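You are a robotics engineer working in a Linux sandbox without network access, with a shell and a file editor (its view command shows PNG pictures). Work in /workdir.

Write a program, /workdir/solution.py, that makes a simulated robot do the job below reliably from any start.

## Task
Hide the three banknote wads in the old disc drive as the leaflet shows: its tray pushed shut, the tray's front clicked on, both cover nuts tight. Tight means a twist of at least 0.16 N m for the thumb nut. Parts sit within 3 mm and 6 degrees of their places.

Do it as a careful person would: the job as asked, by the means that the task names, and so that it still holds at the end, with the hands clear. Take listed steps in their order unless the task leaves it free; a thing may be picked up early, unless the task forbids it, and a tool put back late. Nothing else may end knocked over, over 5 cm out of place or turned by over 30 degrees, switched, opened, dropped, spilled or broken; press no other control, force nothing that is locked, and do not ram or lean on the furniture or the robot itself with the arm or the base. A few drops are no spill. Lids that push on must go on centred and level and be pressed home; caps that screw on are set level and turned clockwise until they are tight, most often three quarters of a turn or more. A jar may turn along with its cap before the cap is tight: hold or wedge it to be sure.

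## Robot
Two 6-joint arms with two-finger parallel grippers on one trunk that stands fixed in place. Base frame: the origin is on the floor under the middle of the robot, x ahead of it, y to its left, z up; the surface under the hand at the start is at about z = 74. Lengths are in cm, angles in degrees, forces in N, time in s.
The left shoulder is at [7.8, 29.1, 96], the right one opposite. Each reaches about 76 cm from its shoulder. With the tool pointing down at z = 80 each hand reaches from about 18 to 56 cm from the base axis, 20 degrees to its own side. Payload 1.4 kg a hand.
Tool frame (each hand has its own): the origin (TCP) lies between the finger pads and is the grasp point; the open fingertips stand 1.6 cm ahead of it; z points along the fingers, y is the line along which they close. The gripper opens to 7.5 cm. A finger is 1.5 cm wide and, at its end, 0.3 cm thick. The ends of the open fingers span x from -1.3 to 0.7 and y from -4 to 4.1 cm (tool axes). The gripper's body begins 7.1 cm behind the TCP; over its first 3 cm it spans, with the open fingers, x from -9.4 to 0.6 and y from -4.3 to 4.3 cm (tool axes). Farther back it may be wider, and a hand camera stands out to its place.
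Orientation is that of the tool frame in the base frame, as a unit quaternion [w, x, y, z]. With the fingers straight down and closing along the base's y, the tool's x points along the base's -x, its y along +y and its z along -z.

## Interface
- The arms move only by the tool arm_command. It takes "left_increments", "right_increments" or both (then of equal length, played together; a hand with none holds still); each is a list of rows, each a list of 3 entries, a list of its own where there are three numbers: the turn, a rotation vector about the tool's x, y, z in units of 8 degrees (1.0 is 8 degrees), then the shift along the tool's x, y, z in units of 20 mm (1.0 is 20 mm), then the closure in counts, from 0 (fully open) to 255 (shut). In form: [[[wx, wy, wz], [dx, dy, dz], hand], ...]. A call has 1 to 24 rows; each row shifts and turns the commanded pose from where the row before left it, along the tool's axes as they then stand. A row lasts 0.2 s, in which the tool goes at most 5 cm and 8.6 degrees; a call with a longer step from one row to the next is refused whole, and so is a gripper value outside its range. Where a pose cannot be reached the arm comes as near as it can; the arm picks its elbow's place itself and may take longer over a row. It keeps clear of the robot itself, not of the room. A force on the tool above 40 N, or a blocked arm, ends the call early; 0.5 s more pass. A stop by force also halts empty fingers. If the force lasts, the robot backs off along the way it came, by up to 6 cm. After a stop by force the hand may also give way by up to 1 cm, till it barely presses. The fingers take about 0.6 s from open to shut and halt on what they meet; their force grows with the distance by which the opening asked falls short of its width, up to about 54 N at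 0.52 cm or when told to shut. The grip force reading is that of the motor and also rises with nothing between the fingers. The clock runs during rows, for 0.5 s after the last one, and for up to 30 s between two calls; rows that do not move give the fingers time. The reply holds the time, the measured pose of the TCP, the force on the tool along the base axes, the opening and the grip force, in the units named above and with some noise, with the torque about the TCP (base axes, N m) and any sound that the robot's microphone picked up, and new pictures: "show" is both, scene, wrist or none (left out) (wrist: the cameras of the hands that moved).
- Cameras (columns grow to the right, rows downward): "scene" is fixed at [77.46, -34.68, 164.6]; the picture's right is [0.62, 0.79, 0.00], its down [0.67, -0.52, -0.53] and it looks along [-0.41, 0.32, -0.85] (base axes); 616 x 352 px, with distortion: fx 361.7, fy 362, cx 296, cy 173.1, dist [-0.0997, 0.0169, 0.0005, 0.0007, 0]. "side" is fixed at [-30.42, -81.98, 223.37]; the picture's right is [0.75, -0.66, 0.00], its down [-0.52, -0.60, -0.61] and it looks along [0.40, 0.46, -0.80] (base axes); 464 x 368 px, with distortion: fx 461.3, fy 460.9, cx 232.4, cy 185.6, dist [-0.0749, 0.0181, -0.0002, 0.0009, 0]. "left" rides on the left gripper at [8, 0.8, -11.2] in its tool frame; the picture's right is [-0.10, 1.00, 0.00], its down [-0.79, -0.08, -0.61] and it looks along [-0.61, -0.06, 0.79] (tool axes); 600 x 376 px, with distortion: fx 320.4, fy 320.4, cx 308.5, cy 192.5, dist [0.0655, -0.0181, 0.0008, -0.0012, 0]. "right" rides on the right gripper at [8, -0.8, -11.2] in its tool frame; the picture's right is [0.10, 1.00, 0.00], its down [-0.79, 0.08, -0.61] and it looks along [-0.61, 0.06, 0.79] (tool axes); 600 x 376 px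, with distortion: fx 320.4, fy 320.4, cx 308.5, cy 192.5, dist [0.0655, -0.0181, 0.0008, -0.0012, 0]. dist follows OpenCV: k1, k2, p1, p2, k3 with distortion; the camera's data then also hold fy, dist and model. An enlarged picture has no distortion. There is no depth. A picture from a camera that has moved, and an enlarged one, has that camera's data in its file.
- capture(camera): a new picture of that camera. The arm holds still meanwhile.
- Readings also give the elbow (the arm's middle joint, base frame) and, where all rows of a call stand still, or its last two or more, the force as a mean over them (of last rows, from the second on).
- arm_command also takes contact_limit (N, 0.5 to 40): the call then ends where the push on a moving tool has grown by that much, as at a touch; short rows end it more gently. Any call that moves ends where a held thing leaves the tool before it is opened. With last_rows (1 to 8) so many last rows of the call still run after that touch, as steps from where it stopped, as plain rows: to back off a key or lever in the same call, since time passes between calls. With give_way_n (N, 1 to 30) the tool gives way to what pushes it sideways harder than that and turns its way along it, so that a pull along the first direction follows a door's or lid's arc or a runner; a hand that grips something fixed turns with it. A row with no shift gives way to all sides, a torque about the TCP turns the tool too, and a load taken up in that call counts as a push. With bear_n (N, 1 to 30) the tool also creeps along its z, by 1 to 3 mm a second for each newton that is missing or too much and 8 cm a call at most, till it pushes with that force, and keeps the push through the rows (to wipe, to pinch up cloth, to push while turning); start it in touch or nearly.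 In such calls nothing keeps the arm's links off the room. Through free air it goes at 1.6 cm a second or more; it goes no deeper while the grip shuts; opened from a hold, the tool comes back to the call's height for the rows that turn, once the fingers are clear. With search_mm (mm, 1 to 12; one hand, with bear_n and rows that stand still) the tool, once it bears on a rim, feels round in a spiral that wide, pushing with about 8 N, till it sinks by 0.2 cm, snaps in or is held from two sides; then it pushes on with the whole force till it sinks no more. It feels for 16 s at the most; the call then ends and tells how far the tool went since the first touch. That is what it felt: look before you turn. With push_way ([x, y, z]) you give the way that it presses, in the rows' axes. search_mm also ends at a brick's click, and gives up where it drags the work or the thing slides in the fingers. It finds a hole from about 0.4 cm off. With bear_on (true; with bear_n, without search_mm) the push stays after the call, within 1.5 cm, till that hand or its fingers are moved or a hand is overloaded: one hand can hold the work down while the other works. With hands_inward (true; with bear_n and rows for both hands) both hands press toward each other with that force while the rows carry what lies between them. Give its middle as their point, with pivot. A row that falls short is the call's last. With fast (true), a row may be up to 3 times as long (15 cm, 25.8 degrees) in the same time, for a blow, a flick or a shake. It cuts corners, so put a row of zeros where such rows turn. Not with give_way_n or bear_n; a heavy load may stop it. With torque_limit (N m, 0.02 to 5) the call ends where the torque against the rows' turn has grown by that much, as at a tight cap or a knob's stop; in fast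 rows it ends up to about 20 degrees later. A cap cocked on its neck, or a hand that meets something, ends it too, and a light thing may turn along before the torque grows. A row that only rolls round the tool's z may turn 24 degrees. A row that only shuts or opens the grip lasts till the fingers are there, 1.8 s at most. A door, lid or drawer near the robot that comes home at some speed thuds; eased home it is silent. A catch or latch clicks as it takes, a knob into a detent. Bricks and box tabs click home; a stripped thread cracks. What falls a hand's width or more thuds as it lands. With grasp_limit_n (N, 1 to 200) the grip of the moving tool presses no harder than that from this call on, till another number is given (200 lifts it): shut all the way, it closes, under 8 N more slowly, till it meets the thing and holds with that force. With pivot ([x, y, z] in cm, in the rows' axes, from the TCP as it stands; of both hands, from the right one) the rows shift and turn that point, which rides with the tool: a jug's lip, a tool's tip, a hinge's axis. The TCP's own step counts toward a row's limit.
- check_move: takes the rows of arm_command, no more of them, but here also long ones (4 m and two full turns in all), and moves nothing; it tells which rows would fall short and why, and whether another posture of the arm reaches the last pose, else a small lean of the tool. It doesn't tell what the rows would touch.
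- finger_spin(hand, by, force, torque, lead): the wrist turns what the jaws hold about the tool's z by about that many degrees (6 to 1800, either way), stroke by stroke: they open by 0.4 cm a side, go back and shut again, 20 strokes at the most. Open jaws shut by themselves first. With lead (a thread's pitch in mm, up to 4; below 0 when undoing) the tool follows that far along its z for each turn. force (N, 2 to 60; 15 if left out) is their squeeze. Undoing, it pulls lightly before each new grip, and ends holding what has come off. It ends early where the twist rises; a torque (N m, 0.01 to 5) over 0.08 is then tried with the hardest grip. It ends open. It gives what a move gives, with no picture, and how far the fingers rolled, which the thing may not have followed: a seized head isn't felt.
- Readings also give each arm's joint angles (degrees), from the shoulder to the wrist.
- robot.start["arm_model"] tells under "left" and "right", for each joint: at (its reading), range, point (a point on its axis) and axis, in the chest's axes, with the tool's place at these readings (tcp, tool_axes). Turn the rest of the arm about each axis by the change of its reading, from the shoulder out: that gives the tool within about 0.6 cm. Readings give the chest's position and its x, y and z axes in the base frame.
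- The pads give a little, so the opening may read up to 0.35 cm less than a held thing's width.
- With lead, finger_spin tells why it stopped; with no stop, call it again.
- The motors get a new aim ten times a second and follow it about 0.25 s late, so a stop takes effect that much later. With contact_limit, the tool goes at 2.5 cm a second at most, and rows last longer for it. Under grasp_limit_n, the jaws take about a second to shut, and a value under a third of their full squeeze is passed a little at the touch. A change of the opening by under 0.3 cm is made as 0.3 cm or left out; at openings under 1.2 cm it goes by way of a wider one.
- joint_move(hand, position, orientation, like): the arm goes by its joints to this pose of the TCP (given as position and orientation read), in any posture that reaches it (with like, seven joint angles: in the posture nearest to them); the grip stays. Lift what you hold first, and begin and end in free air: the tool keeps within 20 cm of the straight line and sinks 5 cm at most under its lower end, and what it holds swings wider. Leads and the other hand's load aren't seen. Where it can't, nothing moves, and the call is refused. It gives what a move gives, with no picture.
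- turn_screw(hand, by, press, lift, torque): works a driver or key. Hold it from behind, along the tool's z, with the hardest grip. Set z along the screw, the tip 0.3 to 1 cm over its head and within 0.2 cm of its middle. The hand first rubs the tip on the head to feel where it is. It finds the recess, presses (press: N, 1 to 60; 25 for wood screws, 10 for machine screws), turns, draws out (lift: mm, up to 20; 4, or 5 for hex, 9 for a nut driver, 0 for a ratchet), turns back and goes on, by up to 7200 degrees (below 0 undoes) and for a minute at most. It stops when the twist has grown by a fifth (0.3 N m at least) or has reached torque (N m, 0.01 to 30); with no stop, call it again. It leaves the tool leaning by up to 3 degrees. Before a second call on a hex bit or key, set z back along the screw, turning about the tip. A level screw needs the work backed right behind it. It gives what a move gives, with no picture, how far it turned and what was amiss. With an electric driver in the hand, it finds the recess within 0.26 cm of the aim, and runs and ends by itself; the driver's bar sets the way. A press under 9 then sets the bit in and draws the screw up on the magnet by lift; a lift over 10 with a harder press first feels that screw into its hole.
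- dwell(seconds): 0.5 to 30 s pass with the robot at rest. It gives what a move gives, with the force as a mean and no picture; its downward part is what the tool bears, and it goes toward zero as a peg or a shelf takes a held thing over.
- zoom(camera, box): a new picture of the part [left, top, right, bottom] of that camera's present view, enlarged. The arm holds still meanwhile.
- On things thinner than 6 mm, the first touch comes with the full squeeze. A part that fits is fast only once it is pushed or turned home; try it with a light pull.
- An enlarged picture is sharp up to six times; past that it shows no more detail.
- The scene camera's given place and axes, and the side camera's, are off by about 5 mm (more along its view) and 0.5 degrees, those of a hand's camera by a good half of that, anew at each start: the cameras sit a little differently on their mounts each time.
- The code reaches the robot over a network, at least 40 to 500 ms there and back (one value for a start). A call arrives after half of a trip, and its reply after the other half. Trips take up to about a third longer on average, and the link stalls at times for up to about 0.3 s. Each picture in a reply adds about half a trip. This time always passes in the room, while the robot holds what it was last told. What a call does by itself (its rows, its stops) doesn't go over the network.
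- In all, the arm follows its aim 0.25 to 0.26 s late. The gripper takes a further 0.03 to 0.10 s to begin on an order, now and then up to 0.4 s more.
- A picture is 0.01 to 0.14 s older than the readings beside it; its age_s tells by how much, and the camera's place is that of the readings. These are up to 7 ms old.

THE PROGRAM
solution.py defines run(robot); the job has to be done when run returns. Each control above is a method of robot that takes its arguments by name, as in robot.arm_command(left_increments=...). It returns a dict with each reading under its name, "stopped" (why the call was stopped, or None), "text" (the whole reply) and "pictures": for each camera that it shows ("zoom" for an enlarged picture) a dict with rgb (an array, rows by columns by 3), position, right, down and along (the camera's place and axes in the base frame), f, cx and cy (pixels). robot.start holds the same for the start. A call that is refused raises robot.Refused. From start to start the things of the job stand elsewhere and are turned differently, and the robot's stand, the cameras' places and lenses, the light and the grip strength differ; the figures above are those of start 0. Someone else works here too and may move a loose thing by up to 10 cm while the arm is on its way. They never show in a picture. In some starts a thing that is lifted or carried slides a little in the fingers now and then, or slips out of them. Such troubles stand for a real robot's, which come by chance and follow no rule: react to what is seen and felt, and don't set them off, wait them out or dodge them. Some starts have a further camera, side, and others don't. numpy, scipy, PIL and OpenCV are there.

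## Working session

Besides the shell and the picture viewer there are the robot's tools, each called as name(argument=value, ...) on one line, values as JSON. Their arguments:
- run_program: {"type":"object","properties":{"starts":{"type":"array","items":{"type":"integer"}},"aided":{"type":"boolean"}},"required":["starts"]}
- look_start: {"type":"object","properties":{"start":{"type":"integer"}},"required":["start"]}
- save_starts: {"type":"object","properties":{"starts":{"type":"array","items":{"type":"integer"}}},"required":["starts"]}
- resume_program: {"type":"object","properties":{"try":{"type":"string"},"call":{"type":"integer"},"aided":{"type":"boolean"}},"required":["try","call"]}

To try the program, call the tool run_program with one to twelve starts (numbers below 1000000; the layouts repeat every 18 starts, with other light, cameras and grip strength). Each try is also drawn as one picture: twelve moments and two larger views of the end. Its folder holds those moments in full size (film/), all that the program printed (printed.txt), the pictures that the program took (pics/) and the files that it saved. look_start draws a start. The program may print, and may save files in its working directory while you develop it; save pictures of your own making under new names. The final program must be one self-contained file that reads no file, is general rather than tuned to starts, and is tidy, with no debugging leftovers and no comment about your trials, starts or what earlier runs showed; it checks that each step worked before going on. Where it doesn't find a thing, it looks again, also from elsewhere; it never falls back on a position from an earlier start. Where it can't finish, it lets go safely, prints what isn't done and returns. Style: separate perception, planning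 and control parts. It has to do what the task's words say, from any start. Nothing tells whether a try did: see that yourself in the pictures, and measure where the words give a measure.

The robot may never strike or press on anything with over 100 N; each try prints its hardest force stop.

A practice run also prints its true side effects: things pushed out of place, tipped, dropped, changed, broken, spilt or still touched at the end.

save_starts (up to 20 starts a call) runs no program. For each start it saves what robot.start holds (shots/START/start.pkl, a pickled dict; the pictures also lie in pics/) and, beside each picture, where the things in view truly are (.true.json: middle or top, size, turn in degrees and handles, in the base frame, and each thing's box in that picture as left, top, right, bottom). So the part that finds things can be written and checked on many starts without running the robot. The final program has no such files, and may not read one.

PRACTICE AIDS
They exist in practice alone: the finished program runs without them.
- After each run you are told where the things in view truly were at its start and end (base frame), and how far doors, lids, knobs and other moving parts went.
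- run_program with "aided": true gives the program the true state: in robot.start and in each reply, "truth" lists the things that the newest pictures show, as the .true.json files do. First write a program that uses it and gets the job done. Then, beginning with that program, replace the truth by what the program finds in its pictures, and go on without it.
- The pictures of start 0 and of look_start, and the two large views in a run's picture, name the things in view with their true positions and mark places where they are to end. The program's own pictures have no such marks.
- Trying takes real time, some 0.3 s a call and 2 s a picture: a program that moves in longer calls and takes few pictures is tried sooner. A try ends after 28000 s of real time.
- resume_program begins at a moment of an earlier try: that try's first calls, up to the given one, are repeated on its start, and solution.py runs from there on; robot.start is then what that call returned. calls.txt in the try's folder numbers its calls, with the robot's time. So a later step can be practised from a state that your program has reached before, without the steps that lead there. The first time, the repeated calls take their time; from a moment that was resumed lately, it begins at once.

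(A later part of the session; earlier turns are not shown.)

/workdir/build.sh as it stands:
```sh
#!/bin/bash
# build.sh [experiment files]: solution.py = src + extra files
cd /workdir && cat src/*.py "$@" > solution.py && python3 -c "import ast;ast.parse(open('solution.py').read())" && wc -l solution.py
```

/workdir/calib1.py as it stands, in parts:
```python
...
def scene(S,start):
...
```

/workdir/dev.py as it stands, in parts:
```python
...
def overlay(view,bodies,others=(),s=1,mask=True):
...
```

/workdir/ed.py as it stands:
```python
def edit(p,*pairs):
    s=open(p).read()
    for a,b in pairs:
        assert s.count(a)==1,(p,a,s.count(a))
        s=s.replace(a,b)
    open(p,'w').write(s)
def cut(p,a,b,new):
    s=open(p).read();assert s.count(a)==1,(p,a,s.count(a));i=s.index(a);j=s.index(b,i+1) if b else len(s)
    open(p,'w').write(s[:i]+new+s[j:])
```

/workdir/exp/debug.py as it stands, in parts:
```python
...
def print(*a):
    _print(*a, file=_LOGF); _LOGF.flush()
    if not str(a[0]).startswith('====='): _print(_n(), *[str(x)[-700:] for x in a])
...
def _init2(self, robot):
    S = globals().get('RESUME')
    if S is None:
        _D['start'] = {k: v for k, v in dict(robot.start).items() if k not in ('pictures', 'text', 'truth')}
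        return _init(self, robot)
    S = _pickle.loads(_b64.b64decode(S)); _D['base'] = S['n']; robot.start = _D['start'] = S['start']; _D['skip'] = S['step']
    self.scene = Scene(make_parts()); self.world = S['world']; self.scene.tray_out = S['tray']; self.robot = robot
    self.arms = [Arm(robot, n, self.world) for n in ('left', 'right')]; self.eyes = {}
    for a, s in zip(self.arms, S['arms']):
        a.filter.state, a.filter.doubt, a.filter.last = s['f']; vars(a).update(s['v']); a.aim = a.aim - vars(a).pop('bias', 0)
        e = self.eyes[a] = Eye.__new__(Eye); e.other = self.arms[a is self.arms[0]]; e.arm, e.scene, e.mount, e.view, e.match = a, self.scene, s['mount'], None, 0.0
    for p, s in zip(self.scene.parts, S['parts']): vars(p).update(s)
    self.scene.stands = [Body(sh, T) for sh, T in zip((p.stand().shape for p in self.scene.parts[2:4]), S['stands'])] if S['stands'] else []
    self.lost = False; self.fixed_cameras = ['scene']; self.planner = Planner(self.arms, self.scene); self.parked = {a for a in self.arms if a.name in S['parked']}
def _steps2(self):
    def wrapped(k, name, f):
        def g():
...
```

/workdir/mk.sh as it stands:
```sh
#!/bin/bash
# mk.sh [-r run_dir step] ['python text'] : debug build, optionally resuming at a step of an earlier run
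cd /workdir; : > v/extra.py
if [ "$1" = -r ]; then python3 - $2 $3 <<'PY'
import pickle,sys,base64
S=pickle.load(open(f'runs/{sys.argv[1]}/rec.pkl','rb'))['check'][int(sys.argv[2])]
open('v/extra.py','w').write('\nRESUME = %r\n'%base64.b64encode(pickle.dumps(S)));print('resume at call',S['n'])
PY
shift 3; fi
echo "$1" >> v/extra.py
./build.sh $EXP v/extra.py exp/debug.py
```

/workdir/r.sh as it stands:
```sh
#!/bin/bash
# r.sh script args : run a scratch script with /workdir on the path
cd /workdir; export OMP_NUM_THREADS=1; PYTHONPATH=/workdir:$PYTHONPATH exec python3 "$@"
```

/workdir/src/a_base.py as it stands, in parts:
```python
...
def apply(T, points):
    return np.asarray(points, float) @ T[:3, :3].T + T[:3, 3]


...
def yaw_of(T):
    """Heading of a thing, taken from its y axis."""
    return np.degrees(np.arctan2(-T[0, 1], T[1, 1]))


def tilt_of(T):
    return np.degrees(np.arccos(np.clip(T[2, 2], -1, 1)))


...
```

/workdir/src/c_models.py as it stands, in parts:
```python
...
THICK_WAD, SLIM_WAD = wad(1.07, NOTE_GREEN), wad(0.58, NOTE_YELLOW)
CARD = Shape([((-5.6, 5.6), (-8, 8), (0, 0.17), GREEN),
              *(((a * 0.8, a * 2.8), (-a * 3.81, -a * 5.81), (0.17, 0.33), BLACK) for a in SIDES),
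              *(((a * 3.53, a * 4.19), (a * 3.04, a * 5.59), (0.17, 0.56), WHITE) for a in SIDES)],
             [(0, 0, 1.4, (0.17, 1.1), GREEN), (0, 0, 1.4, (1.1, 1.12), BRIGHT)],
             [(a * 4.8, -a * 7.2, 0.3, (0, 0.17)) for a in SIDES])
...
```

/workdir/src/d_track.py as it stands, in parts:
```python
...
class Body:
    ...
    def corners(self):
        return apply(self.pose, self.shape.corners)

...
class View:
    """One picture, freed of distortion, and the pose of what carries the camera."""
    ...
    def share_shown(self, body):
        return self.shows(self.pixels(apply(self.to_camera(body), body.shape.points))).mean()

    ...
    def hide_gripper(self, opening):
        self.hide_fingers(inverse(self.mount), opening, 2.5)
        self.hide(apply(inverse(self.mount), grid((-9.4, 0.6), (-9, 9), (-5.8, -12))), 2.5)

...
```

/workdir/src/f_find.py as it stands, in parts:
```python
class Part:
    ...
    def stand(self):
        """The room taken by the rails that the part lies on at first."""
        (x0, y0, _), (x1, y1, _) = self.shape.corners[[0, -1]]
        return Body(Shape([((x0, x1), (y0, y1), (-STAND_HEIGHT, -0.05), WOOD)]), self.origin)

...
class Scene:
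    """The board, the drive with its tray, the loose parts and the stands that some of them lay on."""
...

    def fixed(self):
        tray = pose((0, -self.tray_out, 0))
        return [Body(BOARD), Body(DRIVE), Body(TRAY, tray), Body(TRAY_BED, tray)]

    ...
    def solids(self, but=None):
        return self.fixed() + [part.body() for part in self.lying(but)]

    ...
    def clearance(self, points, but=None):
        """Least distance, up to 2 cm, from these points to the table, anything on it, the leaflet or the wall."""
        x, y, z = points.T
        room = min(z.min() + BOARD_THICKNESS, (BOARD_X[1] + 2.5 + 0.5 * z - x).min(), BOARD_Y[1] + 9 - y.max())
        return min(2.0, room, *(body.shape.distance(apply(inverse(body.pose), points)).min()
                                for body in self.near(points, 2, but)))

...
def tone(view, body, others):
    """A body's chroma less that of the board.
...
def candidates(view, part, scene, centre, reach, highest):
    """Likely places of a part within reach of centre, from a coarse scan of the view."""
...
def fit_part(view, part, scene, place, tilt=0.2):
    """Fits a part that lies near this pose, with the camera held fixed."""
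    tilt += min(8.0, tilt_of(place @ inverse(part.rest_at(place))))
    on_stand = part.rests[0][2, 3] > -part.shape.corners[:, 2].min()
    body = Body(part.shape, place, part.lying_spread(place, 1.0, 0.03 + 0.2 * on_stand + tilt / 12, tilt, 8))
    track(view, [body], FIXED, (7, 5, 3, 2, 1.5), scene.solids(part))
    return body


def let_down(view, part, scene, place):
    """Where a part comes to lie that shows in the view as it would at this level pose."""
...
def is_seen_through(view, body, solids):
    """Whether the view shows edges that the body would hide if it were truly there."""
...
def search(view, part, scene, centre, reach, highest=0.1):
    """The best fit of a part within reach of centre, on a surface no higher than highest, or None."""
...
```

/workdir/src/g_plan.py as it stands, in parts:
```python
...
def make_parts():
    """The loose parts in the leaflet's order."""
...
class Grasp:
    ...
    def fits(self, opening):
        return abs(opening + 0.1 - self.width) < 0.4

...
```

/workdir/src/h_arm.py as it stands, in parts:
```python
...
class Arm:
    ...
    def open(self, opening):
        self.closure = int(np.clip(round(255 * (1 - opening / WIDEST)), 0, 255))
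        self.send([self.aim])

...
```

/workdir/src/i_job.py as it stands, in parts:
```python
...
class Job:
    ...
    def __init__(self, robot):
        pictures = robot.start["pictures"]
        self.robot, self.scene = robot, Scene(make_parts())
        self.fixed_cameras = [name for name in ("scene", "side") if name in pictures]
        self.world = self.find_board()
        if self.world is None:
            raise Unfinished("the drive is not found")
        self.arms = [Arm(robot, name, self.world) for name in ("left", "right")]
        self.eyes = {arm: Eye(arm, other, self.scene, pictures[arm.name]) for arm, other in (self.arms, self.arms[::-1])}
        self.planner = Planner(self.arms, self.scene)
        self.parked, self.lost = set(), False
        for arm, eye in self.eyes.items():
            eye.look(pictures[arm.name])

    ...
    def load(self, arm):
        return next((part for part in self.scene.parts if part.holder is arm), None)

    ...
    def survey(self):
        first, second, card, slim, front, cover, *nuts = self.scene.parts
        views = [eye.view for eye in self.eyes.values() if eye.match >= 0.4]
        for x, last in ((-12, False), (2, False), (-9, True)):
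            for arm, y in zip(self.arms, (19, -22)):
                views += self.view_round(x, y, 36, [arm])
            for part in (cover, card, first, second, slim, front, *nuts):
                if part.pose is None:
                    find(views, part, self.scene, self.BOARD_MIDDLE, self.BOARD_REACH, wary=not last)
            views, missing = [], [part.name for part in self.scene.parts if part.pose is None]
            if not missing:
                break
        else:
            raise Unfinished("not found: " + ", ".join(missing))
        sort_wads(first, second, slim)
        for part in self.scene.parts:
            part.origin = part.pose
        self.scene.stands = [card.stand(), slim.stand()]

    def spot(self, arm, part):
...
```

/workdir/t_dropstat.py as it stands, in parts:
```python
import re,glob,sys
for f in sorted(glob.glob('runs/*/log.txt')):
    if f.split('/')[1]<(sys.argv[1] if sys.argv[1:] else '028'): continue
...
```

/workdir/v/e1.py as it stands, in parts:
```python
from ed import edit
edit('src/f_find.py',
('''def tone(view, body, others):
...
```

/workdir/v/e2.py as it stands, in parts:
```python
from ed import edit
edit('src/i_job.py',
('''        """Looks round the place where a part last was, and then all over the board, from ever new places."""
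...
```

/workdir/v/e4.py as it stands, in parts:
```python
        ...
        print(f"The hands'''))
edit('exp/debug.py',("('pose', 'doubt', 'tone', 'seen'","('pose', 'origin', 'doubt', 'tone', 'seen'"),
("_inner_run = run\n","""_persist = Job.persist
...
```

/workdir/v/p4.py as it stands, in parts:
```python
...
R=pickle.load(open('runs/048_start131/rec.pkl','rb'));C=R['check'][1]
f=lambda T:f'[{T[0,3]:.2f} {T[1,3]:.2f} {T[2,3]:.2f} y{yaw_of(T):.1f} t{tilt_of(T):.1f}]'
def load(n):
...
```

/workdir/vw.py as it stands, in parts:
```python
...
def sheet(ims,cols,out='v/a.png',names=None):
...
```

```bash
cd /workdir; rm -rf old/src_ctx18a; cp -r src old/src_ctx18a; cat > v/e3.py <<'E'
from ed import edit
edit('src/f_find.py',
('''    on_stand = part.rests[0][2, 3] > -part.shape.corners[:, 2].min()
''','''    on_stand = part.shape in (CARD, SLIM_WAD)
'''),
('''    def fixed(self):
''','''    def note_origins(self):
        """Notes where the parts lie at first. The rails under some of them count as surfaces from now on."""
        for part in self.parts:
            part.origin = part.pose
            if part.shape in (CARD, SLIM_WAD):
                self.stands.append(part.stand())
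                part.rests = (np.eye(4),)

    def fixed(self):
'''))
edit('src/i_job.py',
('''        for part in self.scene.parts:
            part.origin = part.pose
        self.scene.stands = [card.stand(), slim.stand()]
''','''        self.scene.note_origins()
'''))
edit('exp/debug.py',("if S['stands'] else []\n","if S['stands'] else []\n    if S['stands']:\n        for p in self.scene.parts[2:4]: p.rests = (np.eye(4),)\n"))
E
PYTHONPATH=. python3 v/e3.py
cat > t_again2.py <<'E'
# replays re-searches for card / slim wad; compares with the pose at the last look before the grip
from dev import *
import re
f=lambda T:f'[{T[0,3]:.2f} {T[1,3]:.2f} {T[2,3]:.2f} y{yaw_of(T):.1f} t{tilt_of(T):.1f}]'
for log in sorted(glob.glob('runs/*/log.txt')):
    ms=re.findall(r'\n *(\d+) +find \(View\) (slim wad|circuit card) Scene \((\S+) (\S+)\) \(14 21\) 5.50 -> (\w+)',open(log).read())
    if not any(m[4]=='True' for m in ms): continue
    try: R=pickle.load(open(log.replace('log.txt','rec.pkl'),'rb'))
    except Exception: continue
    for j,(n,name,x,y,ok) in enumerate(ms):
        if ok=='False' and not (j+1<len(ms) and ms[j+1][4]=='True' and int(ms[j+1][0])-int(n)<8): continue
        n=int(n);i=2 if name[0]=='c' else 3
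        L=[L for L in R['log'] if L['n']==n][0];C=[C for C in R['check'].values() if C['n']<=n][-1]
        S=Scene(make_parts());S.tray_out=L['tray']
        for p,s in zip(S.parts,C['parts']): vars(p).update(s)
        S.stands=[S.parts[2].stand(),S.parts[3].stand()]
        if hasattr(S,'note_origins'): S.parts[2].rests=S.parts[3].rests=(np.eye(4),)
        ref=[];
        for M in R['log']:
            if M['n']>n+8*(ok=='False'):
                nt=[(T,h,m) for k,T,h,m,s in M['notes'] if k==i]
                if nt and nt[0][1]: break
                if nt and nt[0][2]>.5: ref.append(nt[0][0])
                if len(ref)==3: break
        v=View(R['calls'][L['k']][2]['pictures'][L['arm']],L['carrier'],L['mount']);v.hide_gripper(L['opening'])
        S.parts[i].tone=None
        b=search(v,S.parts[i],S,np.array((float(x),float(y))),(14,21),5.5)
        print(log[5:17],n,name,ok,'ref',ref and f(ref[-1]),'now',b and (f(b.pose),round(b.match,2)),flush=True)
E
(SRC=old/src_ctx18a ./r.sh t_again2.py > v/a2_old.txt 2>&1 &); ./r.sh t_again2.py > v/a2_new.txt 2>&1; sleep 5; paste -d'\n' v/a2_old.txt <(sed 's/.* now/                                                                   new/' v/a2_new.txt)
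```

```text
032_start42/ 149 circuit card True ref [3.62 -10.12 3.96 y0.0 t4.5] now ('[3.69 -10.12 3.93 y0.1 t4.0]', np.float64(0.78))
                                                                   new ('[3.69 -10.12 3.93 y0.1 t4.0]', np.float64(0.78))
032_start42/ 256 slim wad True ref [-1.91 -21.61 -0.04 y-1.4 t0.2] now ('[-2.03 -21.62 0.17 y-1.3 t0.0]', np.float64(0.84))
                                                                   new ('[-1.98 -21.64 0.03 y-1.3 t0.0]', np.float64(0.86))
032_start43/ 243 slim wad True ref [-3.49 -24.82 -0.07 y3.4 t0.1] now ('[-3.59 -24.75 0.15 y3.2 t0.0]', np.float64(0.91))
                                                                   new ('[-3.55 -24.77 0.02 y3.2 t0.0]', np.float64(0.97))
032_start44/ 203 circuit card True ref [5.13 -20.83 3.71 y0.5 t5.4] now ('[5.21 -20.85 3.66 y0.6 t5.4]', np.float64(0.81))
                                                                   new ('[5.21 -20.85 3.66 y0.6 t5.4]', np.float64(0.81))
032_start44/ 315 slim wad False ref [-4.69 -25.87 -0.05 y0.3 t0.1] now None
                                                                   new None
032_start44/ 317 slim wad True ref [-4.69 -25.87 -0.05 y0.3 t0.1] now ('[-4.80 -25.73 0.37 y0.4 t0.0]', np.float64(0.93))
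                                                                   new ('[-4.69 -25.79 0.04 y0.3 t0.0]', np.float64(0.96))
032_start45/ 161 circuit card True ref [3.89 -11.81 3.93 y0.2 t4.1] now None
                                                                   new None
032_start45/ 263 slim wad True ref [2.59 -5.92 3.43 y-9.6 t6.6] now ('[2.55 -5.93 3.47 y-9.7 t6.6]', np.float64(0.93))
                                                                   new ('[2.55 -5.93 3.47 y-9.7 t6.6]', np.float64(0.93))
033_start63/ 99 circuit card True ref [3.69 -33.54 0.73 y1.5 t0.2] now ('[3.67 -33.51 0.69 y1.6 t0.0]', np.float64(0.81))
                                                                   new ('[3.69 -33.53 0.63 y1.5 t0.0]', np.float64(0.79))
033_start65/ 127 circuit card True ref [4.08 -33.61 0.68 y-1.4 t0.1] now ('[4.07 -33.57 0.68 y-1.3 t0.0]', np.float64(0.88))
                                                                   new ('[4.08 -33.57 0.65 y-1.2 t0.0]', np.float64(0.88))
033_start65/ 145 circuit card True ref [4.13 -33.65 0.70 y-2.3 t0.1] now ('[4.16 -33.58 0.68 y-2.2 t0.0]', np.float64(0.9))
                                                                   new ('[4.17 -33.58 0.65 y-2.2 t0.0]', np.float64(0.89))
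033_start69/ 121 circuit card False ref [5.12 -26.79 2.62 y-175.1 t19.3] now ('[5.12 -26.81 2.57 y5.0 t19.3]', np.float64(0.82))
                                                                   new ('[5.12 -26.81 2.57 y-175.0 t19.3]', np.float64(0.82))
033_start69/ 123 circuit card True ref [5.12 -26.79 2.62 y-175.1 t19.3] now ('[5.14 -26.79 2.54 y-175.1 t19.2]', np.float64(0.85))
                                                                   new ('[5.14 -26.79 2.54 y-175.1 t19.2]', np.float64(0.85))
036_start78/ 197 circuit card True ref [0.03 -0.50 1.41 y0.1 t0.0] now ('[0.03 -0.55 1.39 y0.1 t0.0]', np.float64(0.67))
                                                                   new ('[-0.04 -0.53 1.57 y0.5 t1.0]', np.float64(0.66))
038_start82/ 265 slim wad True ref [-2.77 -22.82 -0.09 y0.0 t0.5] now ('[-2.88 -22.82 -0.00 y0.2 t0.4]', np.float64(0.97))
                                                                   new ('[-2.88 -22.82 0.01 y0.1 t0.0]', np.float64(0.96))
040_start96/ 235 slim wad True ref [-10.95 -32.80 0.65 y0.2 t0.1] now ('[-11.05 -32.88 0.68 y0.2 t0.0]', np.float64(0.87))
                                                                   new ('[-10.88 -32.87 0.38 y0.2 t0.0]', np.float64(0.83))
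040_start99/ 266 slim wad True ref [-4.47 -26.11 -0.08 y0.2 t0.1] now ('[-4.51 -26.08 0.12 y0.1 t0.0]', np.float64(0.95))
                                                                   new ('[-4.47 -26.10 -0.02 y0.1 t0.0]', np.float64(0.97))
041_start95/ 249 slim wad False ref [-10.51 -32.62 0.63 y-0.1 t0.1] now None
                                                                   new None
041_start95/ 251 slim wad True ref [-10.51 -32.62 0.63 y-0.1 t0.1] now ('[-10.61 -32.51 0.98 y-0.2 t0.0]', np.float64(0.84))
                                                                   new ('[-10.47 -32.58 0.66 y-0.1 t0.0]', np.float64(0.87))
042_start109 118 circuit card True ref [4.18 -33.51 0.58 y-1.5 t0.2] now ('[4.20 -33.51 0.60 y-1.5 t0.0]', np.float64(0.88))
                                                                   new ('[4.21 -33.51 0.56 y-1.5 t0.0]', np.float64(0.88))
043_start122 224 slim wad False ref [-10.67 -32.87 0.68 y-0.5 t0.1] now ('[-10.83 -32.92 0.88 y-0.4 t0.0]', np.float64(0.85))
                                                                   new ('[-10.77 -32.92 0.75 y-0.5 t0.0]', np.float64(0.86))
043_start122 226 slim wad True ref [-10.67 -32.87 0.68 y-0.5 t0.1] now ('[-10.91 -32.83 1.01 y-0.5 t0.0]', np.float64(0.86))
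                                                                   new ('[-10.77 -32.92 0.68 y-0.5 t0.0]', np.float64(0.87))
044_start119 219 circuit card True ref [4.08 -33.45 0.64 y0.1 t0.0] now ('[4.07 -33.47 0.66 y0.1 t0.0]', np.float64(0.88))
                                                                   new ('[4.08 -33.47 0.63 y0.1 t0.0]', np.float64(0.88))
046_start122 162 circuit card False ref [3.64 -32.58 0.59 y1.4 t0.0] now None
                                                                   new None
046_start122 164 circuit card True ref [3.64 -32.58 0.59 y1.4 t0.0] now ('[3.60 -32.59 0.64 y1.5 t0.0]', np.float64(0.75))
                                                                   new ('[3.65 -32.62 0.52 y1.5 t0.0]', np.float64(0.76))
046_start122 279 slim wad False ref [-10.68 -32.40 0.65 y1.4 t0.5] now ('[-10.84 -32.44 0.90 y1.2 t0.0]', np.float64(0.85))
                                                                   new ('[-10.77 -32.43 0.74 y1.3 t0.0]', np.float64(0.86))
046_start122 281 slim wad True ref [-10.68 -32.40 0.65 y1.4 t0.5] now ('[-10.77 -32.40 0.76 y1.5 t1.0]', np.float64(0.97))
                                                                   new ('[-10.72 -32.42 0.68 y1.4 t0.0]', np.float64(0.88))
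049_start142 230 slim wad True ref [-6.15 -27.85 -0.10 y-0.1 t0.6] now ('[-6.16 -27.80 -0.04 y-0.1 t0.4]', np.float64(0.97))
                                                                   new ('[-6.16 -27.80 -0.03 y-0.1 t0.4]', np.float64(0.97))
049_start146 220 slim wad False ref [-5.46 -26.98 -0.12 y-0.1 t0.0] now None
                                                                   new None
049_start146 222 slim wad True ref [-5.46 -26.98 -0.12 y-0.1 t0.0] now ('[-5.53 -26.94 0.22 y-0.2 t0.0]', np.float64(0.93))
                                                                   new ('[-5.45 -26.94 -0.03 y-0.3 t0.0]', np.float64(0.97))
```

```bash
cd /workdir; cat > v/p8.py <<'E'
from dev import *
f=lambda T:f'[{T[0,3]:.2f} {T[1,3]:.2f} {T[2,3]:.2f} y{yaw_of(T):.1f} t{tilt_of(T):.1f}]'
ims=[]
for run,n,i,c in (('032_start45',161,2,(2.36,-5.91)),('049_start146',220,3,(-2.92,-22.36)),('041_start95',249,3,(-10,-32)),('046_start122',162,2,(4.4,-33))):
    R=pickle.load(open(f'runs/{run}/rec.pkl','rb'))
    L=[L for L in R['log'] if L['n']==n][0];C=[C for C in R['check'].values() if C['n']<=n][-1]
    S=Scene(make_parts());S.tray_out=L['tray']
    for p,s in zip(S.parts,C['parts']): vars(p).update(s)
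    S.stands=[S.parts[2].stand(),S.parts[3].stand()];S.parts[2].rests=S.parts[3].rests=(np.eye(4),)
    v=View(R['calls'][L['k']][2]['pictures'][L['arm']],L['carrier'],L['mount']);v.hide_gripper(L['opening'])
    w=S.parts[i];fits=[];print(run)
    for T in candidates(v,w,S,np.array(c),(14,21),5.5):
        for b in (fit_part(v,w,S,T),fit_part(v,w,S,let_down(v,w,S,T),12)):
            fits.append(b)
            if b.match>.35: print(f(T),f(b.pose),'%.2f %.0f'%(b.match,b.seen),'%.2f'%v.share_shown(b),tone(v,b,S.solids(w)),is_seen_through(v,b,S.solids(w)),'%.2f'%S.clearance(apply(b.pose,w.shape.points),w))
    ims.append(overlay(v,[max(fits,key=lambda b:b.evidence)]))
sheet(ims,2)
E
./r.sh v/p8.py
```

```text
032_start45
[4.47 -12.23 2.95 y-0.0 t0.0] [4.05 -11.87 3.58 y-1.1 t0.0] 0.48 181 0.92 None False -0.12
[4.47 -12.23 2.95 y-0.0 t0.0] [3.91 -11.79 3.93 y0.2 t3.9] 0.87 186 0.91 None False 0.08
049_start146
[-5.36 -26.83 0.00 y-0.0 t0.0] [-5.43 -26.91 -0.06 y-0.0 t0.0] 0.96 61 0.72 [ 0.22 -0.5 ] False -0.04
[-5.36 -26.83 0.00 y-0.0 t0.0] [-5.40 -26.92 -0.11 y-0.1 t0.4] 0.96 61 0.72 [ 0.22 -0.5 ] False -0.11
[-4.54 -26.01 -0.00 y90.0 t0.0] [-4.75 -26.19 -0.00 y90.0 t0.0] 0.44 104 1.00 [ 0.23 -0.51] False -0.00
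[6.66 -39.68 0.64 y9.0 t0.0] [6.94 -39.39 0.66 y0.9 t0.0] 0.39 77 0.90 [ 0.   -0.04] True 0.02
[6.66 -39.68 0.64 y9.0 t0.0] [6.66 -39.62 0.63 y7.4 t10.6] 0.55 78 0.94 [ 0.01 -0.03] True -0.26
041_start95
[-10.41 -32.82 0.58 y-0.0 t0.0] [-10.47 -32.61 0.61 y-0.1 t0.0] 0.96 63 0.74 [ 0.23 -0.45] False 0.02
[-10.41 -32.82 0.58 y-0.0 t0.0] [-10.48 -32.61 0.61 y-0.1 t0.4] 0.96 63 0.74 [ 0.23 -0.45] False -0.00
[-9.59 -33.23 0.58 y90.0 t0.0] [-9.77 -33.30 0.58 y89.9 t0.0] 0.38 92 1.00 [ 0.23 -0.45] False 0.00
[-9.59 -33.23 0.58 y90.0 t0.0] [-9.45 -33.31 0.34 y89.6 t14.1] 0.49 89 1.00 [ 0.22 -0.48] False -0.27
[7.29 -32.00 0.64 y90.0 t0.0] [7.30 -32.05 0.65 y90.0 t0.0] 0.39 64 0.97 [-0. -0.] True -0.00
[7.29 -32.00 0.64 y90.0 t0.0] [7.29 -32.06 0.65 y89.5 t0.6] 0.39 64 0.96 [-0. -0.] True -0.03
[6.53 -31.24 0.64 y-0.0 t0.0] [6.60 -31.35 0.65 y-0.2 t0.0] 0.39 65 1.00 [-0.  0.] True 0.00
[6.53 -31.24 0.64 y-0.0 t0.0] [6.56 -31.35 0.68 y-0.3 t0.3] 0.39 65 1.00 [-0.  0.] True 0.02
046_start122
[3.55 -32.58 0.45 y-0.0 t0.0] [3.63 -32.62 0.60 y1.5 t0.0] 0.74 173 0.90 None False 0.14
[3.55 -32.58 0.45 y-0.0 t0.0] [3.46 -32.55 0.86 y2.0 t1.2] 0.71 174 0.90 None False 0.22
```

View /workdir/v/a.png

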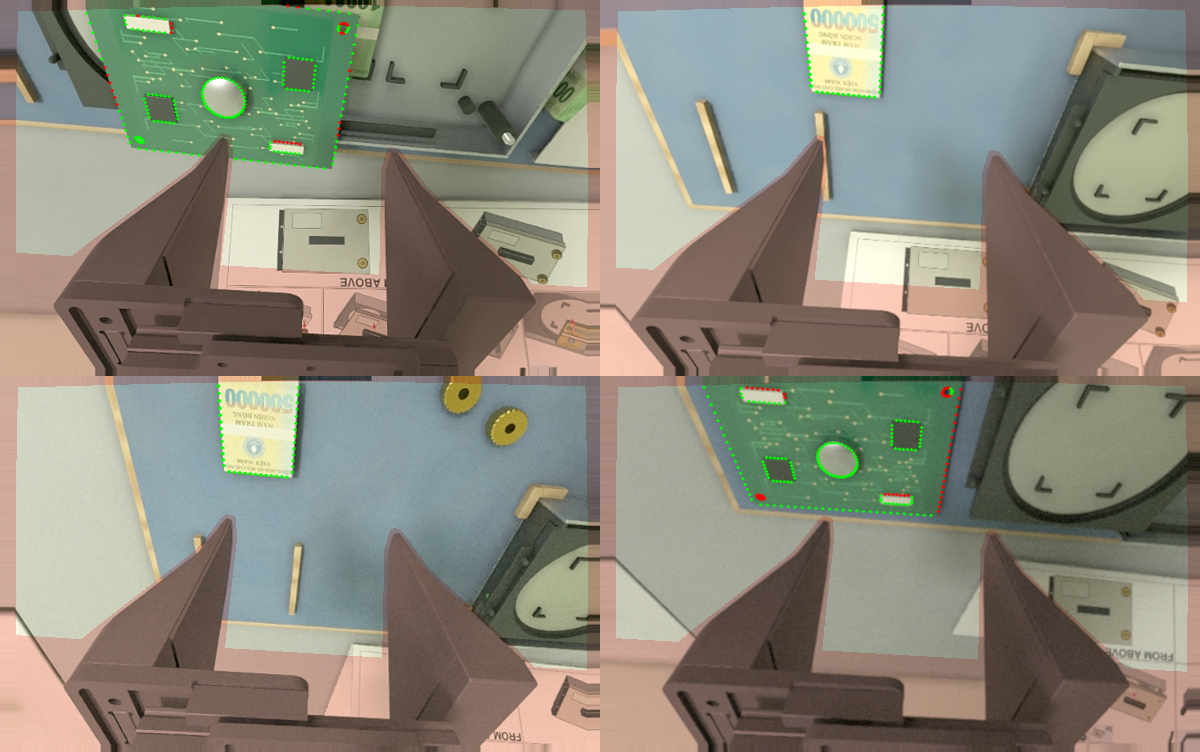

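```bash
cd /workdir; rm -rf old/src_ctx18b; cp -r src old/src_ctx18b; ./mk.sh
```

```text
2514 solution.py
```

run_program(starts=[150,151,152,153,154,155,156,157,158,159,160,161])

```text
start 150: the program ran to its end; ended at 1362 s after 907 calls; force stops 0; side effects: none; picture: runs/050_start150/film.png
truly, at the start (base frame, cm): green banknote wad middle [34.3, 33.5, 75.3], turned 1.0 degrees; green banknote wad middle [34.4, 22.6, 75.3], turned -128.0 degrees; dummy circuit card middle [52.3, -30.5, 76.1], turned -90.0 degrees; slim banknote wad middle [37.3, -30.0, 75.8], turned -90.0 degrees; drive cover middle [50.3, 28.1, 76.1], turned -90.0 degrees; tray front middle [33.0, 3.0, 75.4], turned 130.0 degrees; thumb nut middle [34.0, -12.5, 75.5], turned -166.0 degrees; thumb nut middle [34.3, -16.5, 75.5], turned -90.0 degrees; old drive tray middle [48.3, -12.8, 78.0], slid to 12.5 (shut 0.0, open 12.5); blue parts board middle [44.8, 0.0, 74.8], turned -90.0 degrees; old disc drive middle [48.3, 3.0, 77.3], turned -90.0 degrees; disc drive leaflet middle [73.6, 8.7, 87.3], turned -95.0 degrees
truly, at the end (base frame, cm): green banknote wad middle [48.4, 5.7, 75.6], turned -90.0 degrees; green banknote wad middle [48.4, -1.3, 75.6], turned -90.0 degrees; dummy circuit card middle [48.4, 2.5, 76.9], turned -90.0 degrees; slim banknote wad middle [48.4, -0.1, 78.1], turned -90.0 degrees; drive cover middle [48.4, 3.1, 79.1], turned -90.0 degrees; tray front middle [48.3, -7.7, 78.3], turned -90.0 degrees; thumb nut middle [53.6, 11.7, 79.9], turned -95.0 degrees; thumb nut middle [43.2, 11.7, 79.9], turned -115.0 degrees
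truly, parts that move: old drive tray slides from 0 (shut) to 125 (open) mm: 125 at the start, -0 to 125 on the way, 0 at the end
380 snap
907 end 907 cpu 122 MB 284

start 151: the program ran to its end; ended at 1896 s after 985 calls; force stops 1, the hardest at 40 N; side effects: none; picture: runs/050_start151/film.png
truly, at the start (base frame, cm): green banknote wad middle [30.6, 28.5, 75.3], turned -90.0 degrees; green banknote wad middle [30.6, 19.5, 75.3], turned -90.0 degrees; dummy circuit card middle [47.3, -35.5, 76.1], turned -90.0 degrees; slim banknote wad middle [32.3, -35.0, 75.8], turned -90.0 degrees; drive cover middle [45.3, 23.1, 76.1], turned -90.0 degrees; tray front middle [27.5, -3.4, 75.4], turned -86.0 degrees; thumb nut middle [29.3, -15.5, 75.5], turned -90.0 degrees; thumb nut middle [29.3, -21.5, 75.5], turned -90.0 degrees; old drive tray middle [43.3, -17.8, 78.0], slid to 12.5 (shut 0.0, open 12.5); blue parts board middle [39.8, -5.0, 74.8], turned -90.0 degrees; old disc drive middle [43.3, -2.0, 77.3], turned -90.0 degrees; disc drive leaflet middle [69.1, -12.2, 87.3], turned -96.0 degrees
truly, at the end (base frame, cm): green banknote wad middle [43.3, 0.7, 75.6], turned -90.0 degrees; green banknote wad middle [43.3, -6.3, 75.6], turned -90.0 degrees; dummy circuit card middle [43.3, -2.5, 76.9], turned -90.0 degrees; slim banknote wad middle [43.3, -5.0, 78.1], turned -90.0 degrees; drive cover middle [43.3, -1.7, 79.1], turned -90.0 degrees; tray front middle [43.3, -12.6, 78.3], turned -90.0 degrees; thumb nut middle [38.1, 6.8, 79.9], turned -174.0 degrees; thumb nut middle [48.5, 6.8, 79.9], turned -42.0 degrees
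truly, parts that move: old drive tray slides from 0 (shut) to 125 (open) mm: 125 at the start, -0 to 125 on the way, 0 at the end
354 snap
792 Starting over: stopped in row 1 (right hand): the force on the tool passed its limit at 40 N (the readings are from after the stop); the commanded pose is now the measured one
985 end 985 cpu 126 MB 376

start 152: the program ran to its end; ended at 1428 s after 881 calls; force stops 0; side effects: none; picture: runs/050_start152/film.png
truly, at the start (base frame, cm): green banknote wad middle [36.7, 23.5, 75.3], turned -94.0 degrees; green banknote wad middle [35.6, 14.5, 75.3], turned -90.0 degrees; dummy circuit card middle [52.3, -40.5, 76.1], turned -90.0 degrees; slim banknote wad middle [37.3, -40.0, 75.8], turned -90.0 degrees; drive cover middle [50.3, 18.1, 76.1], turned -90.0 degrees; tray front middle [34.2, -7.0, 75.6], turned 180.0 degrees; thumb nut middle [34.3, -20.5, 75.5], turned -90.0 degrees; thumb nut middle [34.3, -26.5, 75.5], turned -90.0 degrees; blue parts board middle [44.8, -10.0, 74.8], turned -90.0 degrees; old drive tray middle [48.3, -22.8, 78.0], slid to 12.5 (shut 0.0, open 12.5); old disc drive middle [48.3, -7.0, 77.3], turned -90.0 degrees
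truly, at the end (base frame, cm): green banknote wad middle [48.3, -4.4, 75.6], turned -91.0 degrees; green banknote wad middle [48.3, -11.4, 75.6], turned -91.0 degrees; dummy circuit card middle [48.3, -7.6, 76.9], turned -90.0 degrees; slim banknote wad middle [48.3, -10.1, 78.1], turned -90.0 degrees; drive cover middle [48.3, -6.9, 79.1], turned -90.0 degrees; tray front middle [48.3, -17.7, 78.3], turned -91.0 degrees; thumb nut middle [43.1, 1.7, 79.9], turned 133.0 degrees; thumb nut middle [53.5, 1.7, 79.9], turned -150.0 degrees; old drive tray middle [48.3, -10.3, 78.0], slid to 0.0 (shut 0.0, open 12.5)
truly, parts that move: old drive tray slides from 0 (shut) to 125 (open) mm: 125 at the start, -0 to 125 on the way, 0 at the end
331 snap
881 end 881 cpu 130 MB 363

start 153: the program ran to its end; ended at 1430 s after 957 calls; force stops 0; side effects: none; picture: runs/050_start153/film.png
truly, at the start (base frame, cm): green banknote wad middle [35.6, 28.5, 75.3], turned -90.0 degrees; green banknote wad middle [35.6, 19.5, 75.3], turned -90.0 degrees; dummy circuit card middle [52.3, -35.5, 76.1], turned -90.0 degrees; slim banknote wad middle [37.3, -35.0, 75.8], turned -90.0 degrees; drive cover middle [50.3, 23.1, 76.1], turned -90.0 degrees; tray front middle [34.2, -2.0, 75.6], turned -180.0 degrees; thumb nut middle [34.3, -15.5, 75.5], turned -90.0 degrees; thumb nut middle [32.7, -21.1, 75.5], turned -90.0 degrees; old drive tray middle [48.3, -17.8, 78.0], slid to 12.5 (shut 0.0, open 12.5); blue parts board middle [44.8, -5.0, 74.8], turned -90.0 degrees; old disc drive middle [48.3, -2.0, 77.3], turned -90.0 degrees
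truly, at the end (base frame, cm): green banknote wad middle [48.3, 0.6, 75.6], turned -90.0 degrees; green banknote wad middle [48.2, -6.4, 75.6], turned -90.0 degrees; dummy circuit card middle [48.3, -2.5, 76.9], turned -90.0 degrees; slim banknote wad middle [48.3, -5.1, 78.1], turned -90.0 degrees; drive cover middle [48.3, -1.8, 79.1], turned -90.0 degrees; tray front middle [48.3, -12.6, 78.3], turned -90.0 degrees; thumb nut middle [43.2, 6.8, 79.9], turned 8.0 degrees; thumb nut middle [53.6, 6.7, 79.9], turned 10.0 degrees
truly, parts that move: old drive tray slides from 0 (shut) to 125 (open) mm: 125 at the start, -0 to 125 on the way, 0 at the end
398 snap
957 end 957 cpu 122 MB 285

start 154: the program ran to its end; ended at 1594 s after 979 calls; force stops 0; side effects: none; picture: runs/050_start154/film.png
truly, at the start (base frame, cm): green banknote wad middle [41.3, 22.7, 75.3], turned 77.0 degrees; green banknote wad middle [40.6, 14.5, 75.3], turned -90.0 degrees; dummy circuit card middle [57.3, -40.5, 76.1], turned -90.0 degrees; slim banknote wad middle [42.3, -40.0, 75.8], turned -90.0 degrees; drive cover middle [55.3, 18.1, 76.1], turned -90.0 degrees; tray front middle [40.6, -8.1, 75.4], turned -25.0 degrees; thumb nut middle [40.5, -22.0, 75.5], turned 178.0 degrees; thumb nut middle [39.3, -26.5, 75.5], turned -90.0 degrees; old drive tray middle [53.3, -22.8, 78.0], slid to 12.5 (shut 0.0, open 12.5); blue parts board middle [49.8, -10.0, 74.8], turned -90.0 degrees; old disc drive middle [53.3, -7.0, 77.3], turned -90.0 degrees
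truly, at the end (base frame, cm): green banknote wad middle [53.4, -4.2, 75.6], turned -90.0 degrees; green banknote wad middle [53.4, -11.3, 75.6], turned -90.0 degrees; dummy circuit card middle [53.4, -7.5, 76.9], turned -90.0 degrees; slim banknote wad middle [53.3, -10.0, 78.1], turned -91.0 degrees; drive cover middle [53.4, -6.8, 79.1], turned -90.0 degrees; tray front middle [53.3, -17.6, 78.3], turned -90.0 degrees; thumb nut middle [58.6, 1.8, 79.9], turned -81.0 degrees; thumb nut middle [48.2, 1.8, 79.9], turned -138.0 degrees
truly, parts that move: old drive tray slides from 0 (shut) to 125 (open) mm: 125 at the start, -0 to 125 on the way, 0 at the end
382 snap
979 end 979 cpu 133 MB 343

start 155: the program ran to its end; ended at 1408 s after 747 calls; force stops 0; side effects: none; picture: runs/050_start155/film.png
truly, at the start (base frame, cm): green banknote wad middle [28.7, 17.6, 75.3], turned -47.0 degrees; green banknote wad middle [30.6, 9.5, 75.3], turned -90.0 degrees; dummy circuit card middle [47.3, -45.5, 76.1], turned -90.0 degrees; slim banknote wad middle [32.3, -45.0, 75.8], turned -90.0 degrees; drive cover middle [45.3, 13.1, 76.1], turned -90.0 degrees; tray front middle [29.2, -12.0, 75.6], turned 180.0 degrees; thumb nut middle [29.3, -25.5, 75.5], turned -90.0 degrees; thumb nut middle [29.3, -31.5, 75.5], turned -90.0 degrees; old drive tray middle [43.3, -27.8, 78.0], slid to 12.5 (shut 0.0, open 12.5); old disc drive middle [43.3, -12.0, 77.3], turned -90.0 degrees; blue parts board middle [39.8, -15.0, 74.8], turned -90.0 degrees; disc drive leaflet middle [69.9, -15.3, 87.3], turned -80.0 degrees
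truly, at the end (base frame, cm): green banknote wad middle [43.3, -9.4, 75.6], turned -90.0 degrees; green banknote wad middle [43.2, -16.4, 75.6], turned -90.0 degrees; dummy circuit card middle [43.3, -12.6, 76.9], turned -90.0 degrees; slim banknote wad middle [43.3, -15.1, 78.1], turned -90.0 degrees; drive cover middle [43.3, -11.9, 79.1], turned -90.0 degrees; tray front middle [43.2, -22.7, 78.3], turned -90.0 degrees; thumb nut middle [38.1, -3.3, 79.9], turned -138.0 degrees; thumb nut middle [48.5, -3.3, 79.9], turned -141.0 degrees; old drive tray middle [43.3, -15.3, 78.0], slid to 0.0 (shut 0.0, open 12.5); blue parts board middle [39.8, -15.0, 74.8], turned -90.0 degrees; old disc drive middle [43.3, -12.0, 77.3], turned -90.0 degrees
truly, parts that move: old drive tray slides from 0 (shut) to 125 (open) mm: 125 at the start, -0 to 125 on the way, 0 at the end
274 snap
747 end 747 cpu 109 MB 271

start 156: the program ran to its end; ended at 1514 s after 863 calls; force stops 0; side effects: none; picture: runs/050_start156/film.png
truly, at the start (base frame, cm): green banknote wad middle [28.7, 23.5, 75.3], turned 134.0 degrees; green banknote wad middle [30.6, 14.5, 75.3], turned -90.0 degrees; dummy circuit card middle [47.3, -40.5, 76.1], turned -90.0 degrees; slim banknote wad middle [32.3, -40.0, 75.8], turned -90.0 degrees; drive cover middle [45.3, 18.1, 76.1], turned -90.0 degrees; tray front middle [29.2, -7.0, 75.6], turned 180.0 degrees; thumb nut middle [29.3, -20.5, 75.5], turned -90.0 degrees; thumb nut middle [29.3, -26.5, 75.5], turned -90.0 degrees; old drive tray middle [43.3, -22.8, 78.0], slid to 12.5 (shut 0.0, open 12.5); blue parts board middle [39.8, -10.0, 74.8], turned -90.0 degrees; old disc drive middle [43.3, -7.0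, 77.3], turned -90.0 degrees; disc drive leaflet middle [70.6, -10.9, 87.3], turned -86.0 degrees
truly, at the end (base frame, cm): green banknote wad middle [43.3, -4.4, 75.6], turned -91.0 degrees; green banknote wad middle [43.2, -11.4, 75.6], turned -90.0 degrees; dummy circuit card middle [43.3, -7.6, 76.9], turned -90.0 degrees; slim banknote wad middle [43.3, -10.2, 78.1], turned -90.0 degrees; drive cover middle [43.3, -6.9, 79.1], turned -90.0 degrees; tray front middle [43.2, -17.7, 78.3], turned -90.0 degrees; thumb nut middle [38.2, 1.7, 79.9], turned -52.0 degrees; thumb nut middle [48.6, 1.7, 79.9], turned 43.0 degrees; old drive tray middle [43.3, -10.3, 78.0], slid to 0.0 (shut 0.0, open 12.5); blue parts board middle [39.8, -10.0, 74.8], turned -90.0 degrees
truly, parts that move: old drive tray slides from 0 (shut) to 125 (open) mm: 125 at the start, -0 to 125 on the way, 0 at the end
313 snap
863 end 863 cpu 119 MB 272

start 157: the program ran to its end; ended at 1343 s after 870 calls; force stops 0; side effects: none; picture: runs/050_start157/film.png
truly, at the start (base frame, cm): green banknote wad middle [38.7, 35.1, 75.3], turned 30.0 degrees; green banknote wad middle [38.8, 23.1, 75.3], turned -10.0 degrees; dummy circuit card middle [57.3, -30.5, 76.1], turned -90.0 degrees; slim banknote wad middle [42.3, -30.0, 75.8], turned -90.0 degrees; drive cover middle [55.3, 28.2, 76.1], turned -90.0 degrees; tray front middle [39.1, 3.0, 75.6], turned -180.0 degrees; thumb nut middle [39.3, -10.5, 75.5], turned -90.0 degrees; thumb nut middle [37.8, -18.1, 75.5], turned 55.0 degrees; old drive tray middle [53.3, -12.8, 78.0], slid to 12.5 (shut 0.0, open 12.5); blue parts board middle [49.8, 0.0, 74.8], turned -90.0 degrees; old disc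 drive middle [53.3, 3.0, 77.3], turned -90.0 degrees
truly, at the end (base frame, cm): green banknote wad middle [53.3, 5.7, 75.6], turned -90.0 degrees; green banknote wad middle [53.3, -1.4, 75.6], turned -90.0 degrees; dummy circuit card middle [53.3, 2.4, 76.9], turned -90.0 degrees; slim banknote wad middle [53.3, 0.0, 78.1], turned -91.0 degrees; drive cover middle [53.3, 3.3, 79.1], turned -90.0 degrees; tray front middle [53.3, -7.6, 78.3], turned -90.0 degrees; thumb nut middle [58.5, 11.7, 79.9], turned -19.0 degrees; thumb nut middle [48.1, 11.8, 79.9], turned 157.0 degrees
truly, parts that move: old drive tray slides from 0 (shut) to 125 (open) mm: 125 at the start, -0 to 125 on the way, 0 at the end
357 snap
870 end 870 cpu 119 MB 280

start 158: the program ran to its end; ended at 1517 s after 874 calls; force stops 0; side effects: none; picture: runs/050_start158/film.png
truly, at the start (base frame, cm): green banknote wad middle [40.6, 33.5, 75.3], turned -90.0 degrees; green banknote wad middle [41.8, 22.5, 75.3], turned 52.0 degrees; dummy circuit card middle [57.3, -30.5, 76.1], turned -90.0 degrees; slim banknote wad middle [42.3, -30.0, 75.8], turned -90.0 degrees; drive cover middle [55.3, 28.1, 76.1], turned -90.0 degrees; tray front middle [39.8, 4.9, 75.4], turned -7.0 degrees; thumb nut middle [39.3, -10.5, 75.5], turned -90.0 degrees; thumb nut middle [40.4, -18.3, 75.5], turned -76.0 degrees; old drive tray middle [53.3, -12.8, 78.0], slid to 12.5 (shut 0.0, open 12.5); blue parts board middle [49.8, 0.0, 74.8], turned -90.0 degrees; old disc drive middle [53.3, 3.0, 77.3], turned -90.0 degrees
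truly, at the end (base frame, cm): green banknote wad middle [53.2, 5.7, 75.6], turned -90.0 degrees; dummy circuit card middle [53.3, 2.5, 76.9], turned -90.0 degrees; slim banknote wad middle [53.3, 0.0, 78.1], turned -90.0 degrees; drive cover middle [53.3, 3.3, 79.1], turned -90.0 degrees; tray front middle [53.3, -7.6, 78.3], turned -90.0 degrees; thumb nut middle [58.5, 11.8, 79.9], turned -15.0 degrees; thumb nut middle [48.1, 11.8, 79.9], turned -128.0 degrees
truly, parts that move: old drive tray slides from 0 (shut) to 125 (open) mm: 125 at the start, -0 to 125 on the way, 0 at the end
371 snap
431 Starting over: the thumb nut has slid in the fingers
874 end 874 cpu 128 MB 354

start 159: the program ran to its end; ended at 1238 s after 736 calls; force stops 0; side effects: none; picture: runs/050_start159/film.png
truly, at the start (base frame, cm): green banknote wad middle [34.1, 35.3, 75.3], turned 147.0 degrees; green banknote wad middle [33.6, 23.7, 75.3], turned 17.0 degrees; dummy circuit card middle [52.3, -30.5, 76.1], turned -90.0 degrees; slim banknote wad middle [37.3, -30.0, 75.8], turned -90.0 degrees; drive cover middle [50.3, 28.1, 76.1], turned -90.0 degrees; tray front middle [34.2, 3.0, 75.6], turned 180.0 degrees; thumb nut middle [33.9, -11.6, 75.5], turned 93.0 degrees; thumb nut middle [34.3, -16.5, 75.5], turned -90.0 degrees; old drive tray middle [48.3, -12.8, 78.0], slid to 12.5 (shut 0.0, open 12.5); blue parts board middle [44.8, 0.0, 74.8], turned -90.0 degrees; old disc drive middle [48.3, 3.0, 77.3], turned -90.0 degrees
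truly, at the end (base frame, cm): green banknote wad middle [48.3, 5.6, 75.6], turned -90.0 degrees; green banknote wad middle [48.3, -1.4, 75.6], turned -90.0 degrees; dummy circuit card middle [48.3, 2.4, 76.9], turned -90.0 degrees; slim banknote wad middle [48.2, -0.1, 78.1], turned -90.0 degrees; drive cover middle [48.3, 3.1, 79.1], turned -90.0 degrees; tray front middle [48.3, -7.7, 78.3], turned -90.0 degrees; thumb nut middle [43.2, 11.7, 79.9], turned 172.0 degrees; thumb nut middle [53.6, 11.7, 79.9], turned -51.0 degrees
truly, parts that move: old drive tray slides from 0 (shut) to 125 (open) mm: 125 at the start, -0 to 125 on the way, 0 at the end
268 snap
736 end 736 cpu 113 MB 270

start 160: the program ran to its end; ended at 1504 s after 855 calls; force stops 0; side effects: none; picture: runs/050_start160/film.png
truly, at the start (base frame, cm): green banknote wad middle [40.6, 28.5, 75.3], turned -90.0 degrees; green banknote wad middle [40.6, 19.5, 75.3], turned -90.0 degrees; dummy circuit card middle [57.3, -35.5, 76.1], turned -90.0 degrees; slim banknote wad middle [42.3, -35.0, 75.8], turned -90.0 degrees; drive cover middle [55.3, 23.2, 76.1], turned -90.0 degrees; tray front middle [39.2, -2.0, 75.6], turned -180.0 degrees; thumb nut middle [39.3, -15.5, 75.5], turned -90.0 degrees; thumb nut middle [39.4, -20.4, 75.5], turned -93.0 degrees; old drive tray middle [53.3, -17.8, 78.0], slid to 12.5 (shut 0.0, open 12.5); blue parts board middle [49.8, -5.0, 74.8], turned -90.0 degrees; old disc drive middle [53.3, -2.0, 77.3], turned -90.0 degrees
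truly, at the end (base frame, cm): green banknote wad middle [53.3, 0.7, 75.6], turned -90.0 degrees; green banknote wad middle [53.3, -6.3, 75.6], turned -91.0 degrees; dummy circuit card middle [53.4, -2.6, 76.9], turned -90.0 degrees; slim banknote wad middle [53.3, -5.1, 78.1], turned -91.0 degrees; drive cover middle [53.4, -1.7, 79.1], turned -90.0 degrees; tray front middle [53.3, -12.7, 78.3], turned -90.0 degrees; thumb nut middle [58.6, 6.7, 79.9], turned -47.0 degrees; thumb nut middle [48.2, 6.8, 79.9], turned -53.0 degrees
truly, parts that move: old drive tray slides from 0 (shut) to 125 (open) mm: 125 at the start, -0 to 125 on the way, 0 at the end
341 snap
855 end 855 cpu 123 MB 286

start 161: the program ran to its end; ended at 1231 s after 776 calls; force stops 0; side effects: none; picture: runs/050_start161/film.png
truly, at the start (base frame, cm): green banknote wad middle [40.6, 23.5, 75.3], turned -90.0 degrees; green banknote wad middle [40.6, 14.5, 75.3], turned -90.0 degrees; dummy circuit card middle [57.3, -40.5, 76.1], turned -90.0 degrees; slim banknote wad middle [42.3, -40.0, 75.8], turned -90.0 degrees; drive cover middle [55.3, 18.2, 76.1], turned -90.0 degrees; tray front middle [39.2, -7.0, 75.6], turned -180.0 degrees; thumb nut middle [39.3, -20.5, 75.5], turned -90.0 degrees; thumb nut middle [37.8, -25.6, 75.5], turned -67.0 degrees; blue parts board middle [49.8, -10.0, 74.8], turned -90.0 degrees; old drive tray middle [53.3, -22.8, 78.0], slid to 12.5 (shut 0.0, open 12.5); old disc drive middle [53.3, -7.0, 77.3], turned -90.0 degrees
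truly, at the end (base frame, cm): drive cover middle [41.1, -5.7, 79.6], turned -77.0 degrees; tray front middle [43.5, -16.2, 78.3], turned -77.0 degrees; thumb nut middle [34.0, 1.4, 80.7], turned -127.0 degrees; thumb nut middle [44.2, 3.8, 81.3], turned -157.0 degrees; old drive tray middle [41.8, -9.0, 78.3], slid to 0.0 (shut 0.0, open 12.5); blue parts board middle [38.2, -9.9, 74.8], turned -74.0 degrees
truly, parts that move: old drive tray slides from 0 (shut) to 125 (open) mm: 125 at the start, -0 to 125 on the way, 0 at the end
324 snap
681 Starting over: the hand does not get where it should be
685 Starting over: the drive is not seen where it should be
688 Starting over: stopped in row 7 (right hand): the held thing left the tool; the commanded pose is now the measured one
696 Starting over: the drive is not seen where it should be
703 Starting over: the drive is not seen where it should be
710 Starting over: the drive is not seen where it should be
717 Starting over: the drive is not seen where it should be
724 Starting over: the drive is not seen where it should be
731 Starting over: the drive is not seen where it should be
738 Starting over: the drive is not seen where it should be
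745 Starting over: the drive is not seen where it should be
752 Starting over: the drive is not seen where it should be
769 Starting over: the nut is on its stud already
774 Starting over: the drive is not seen where it should be
774 Stopped: it went wrong again and again. Not done: second nut tight
776 end 776 cpu 180 MB 360
```

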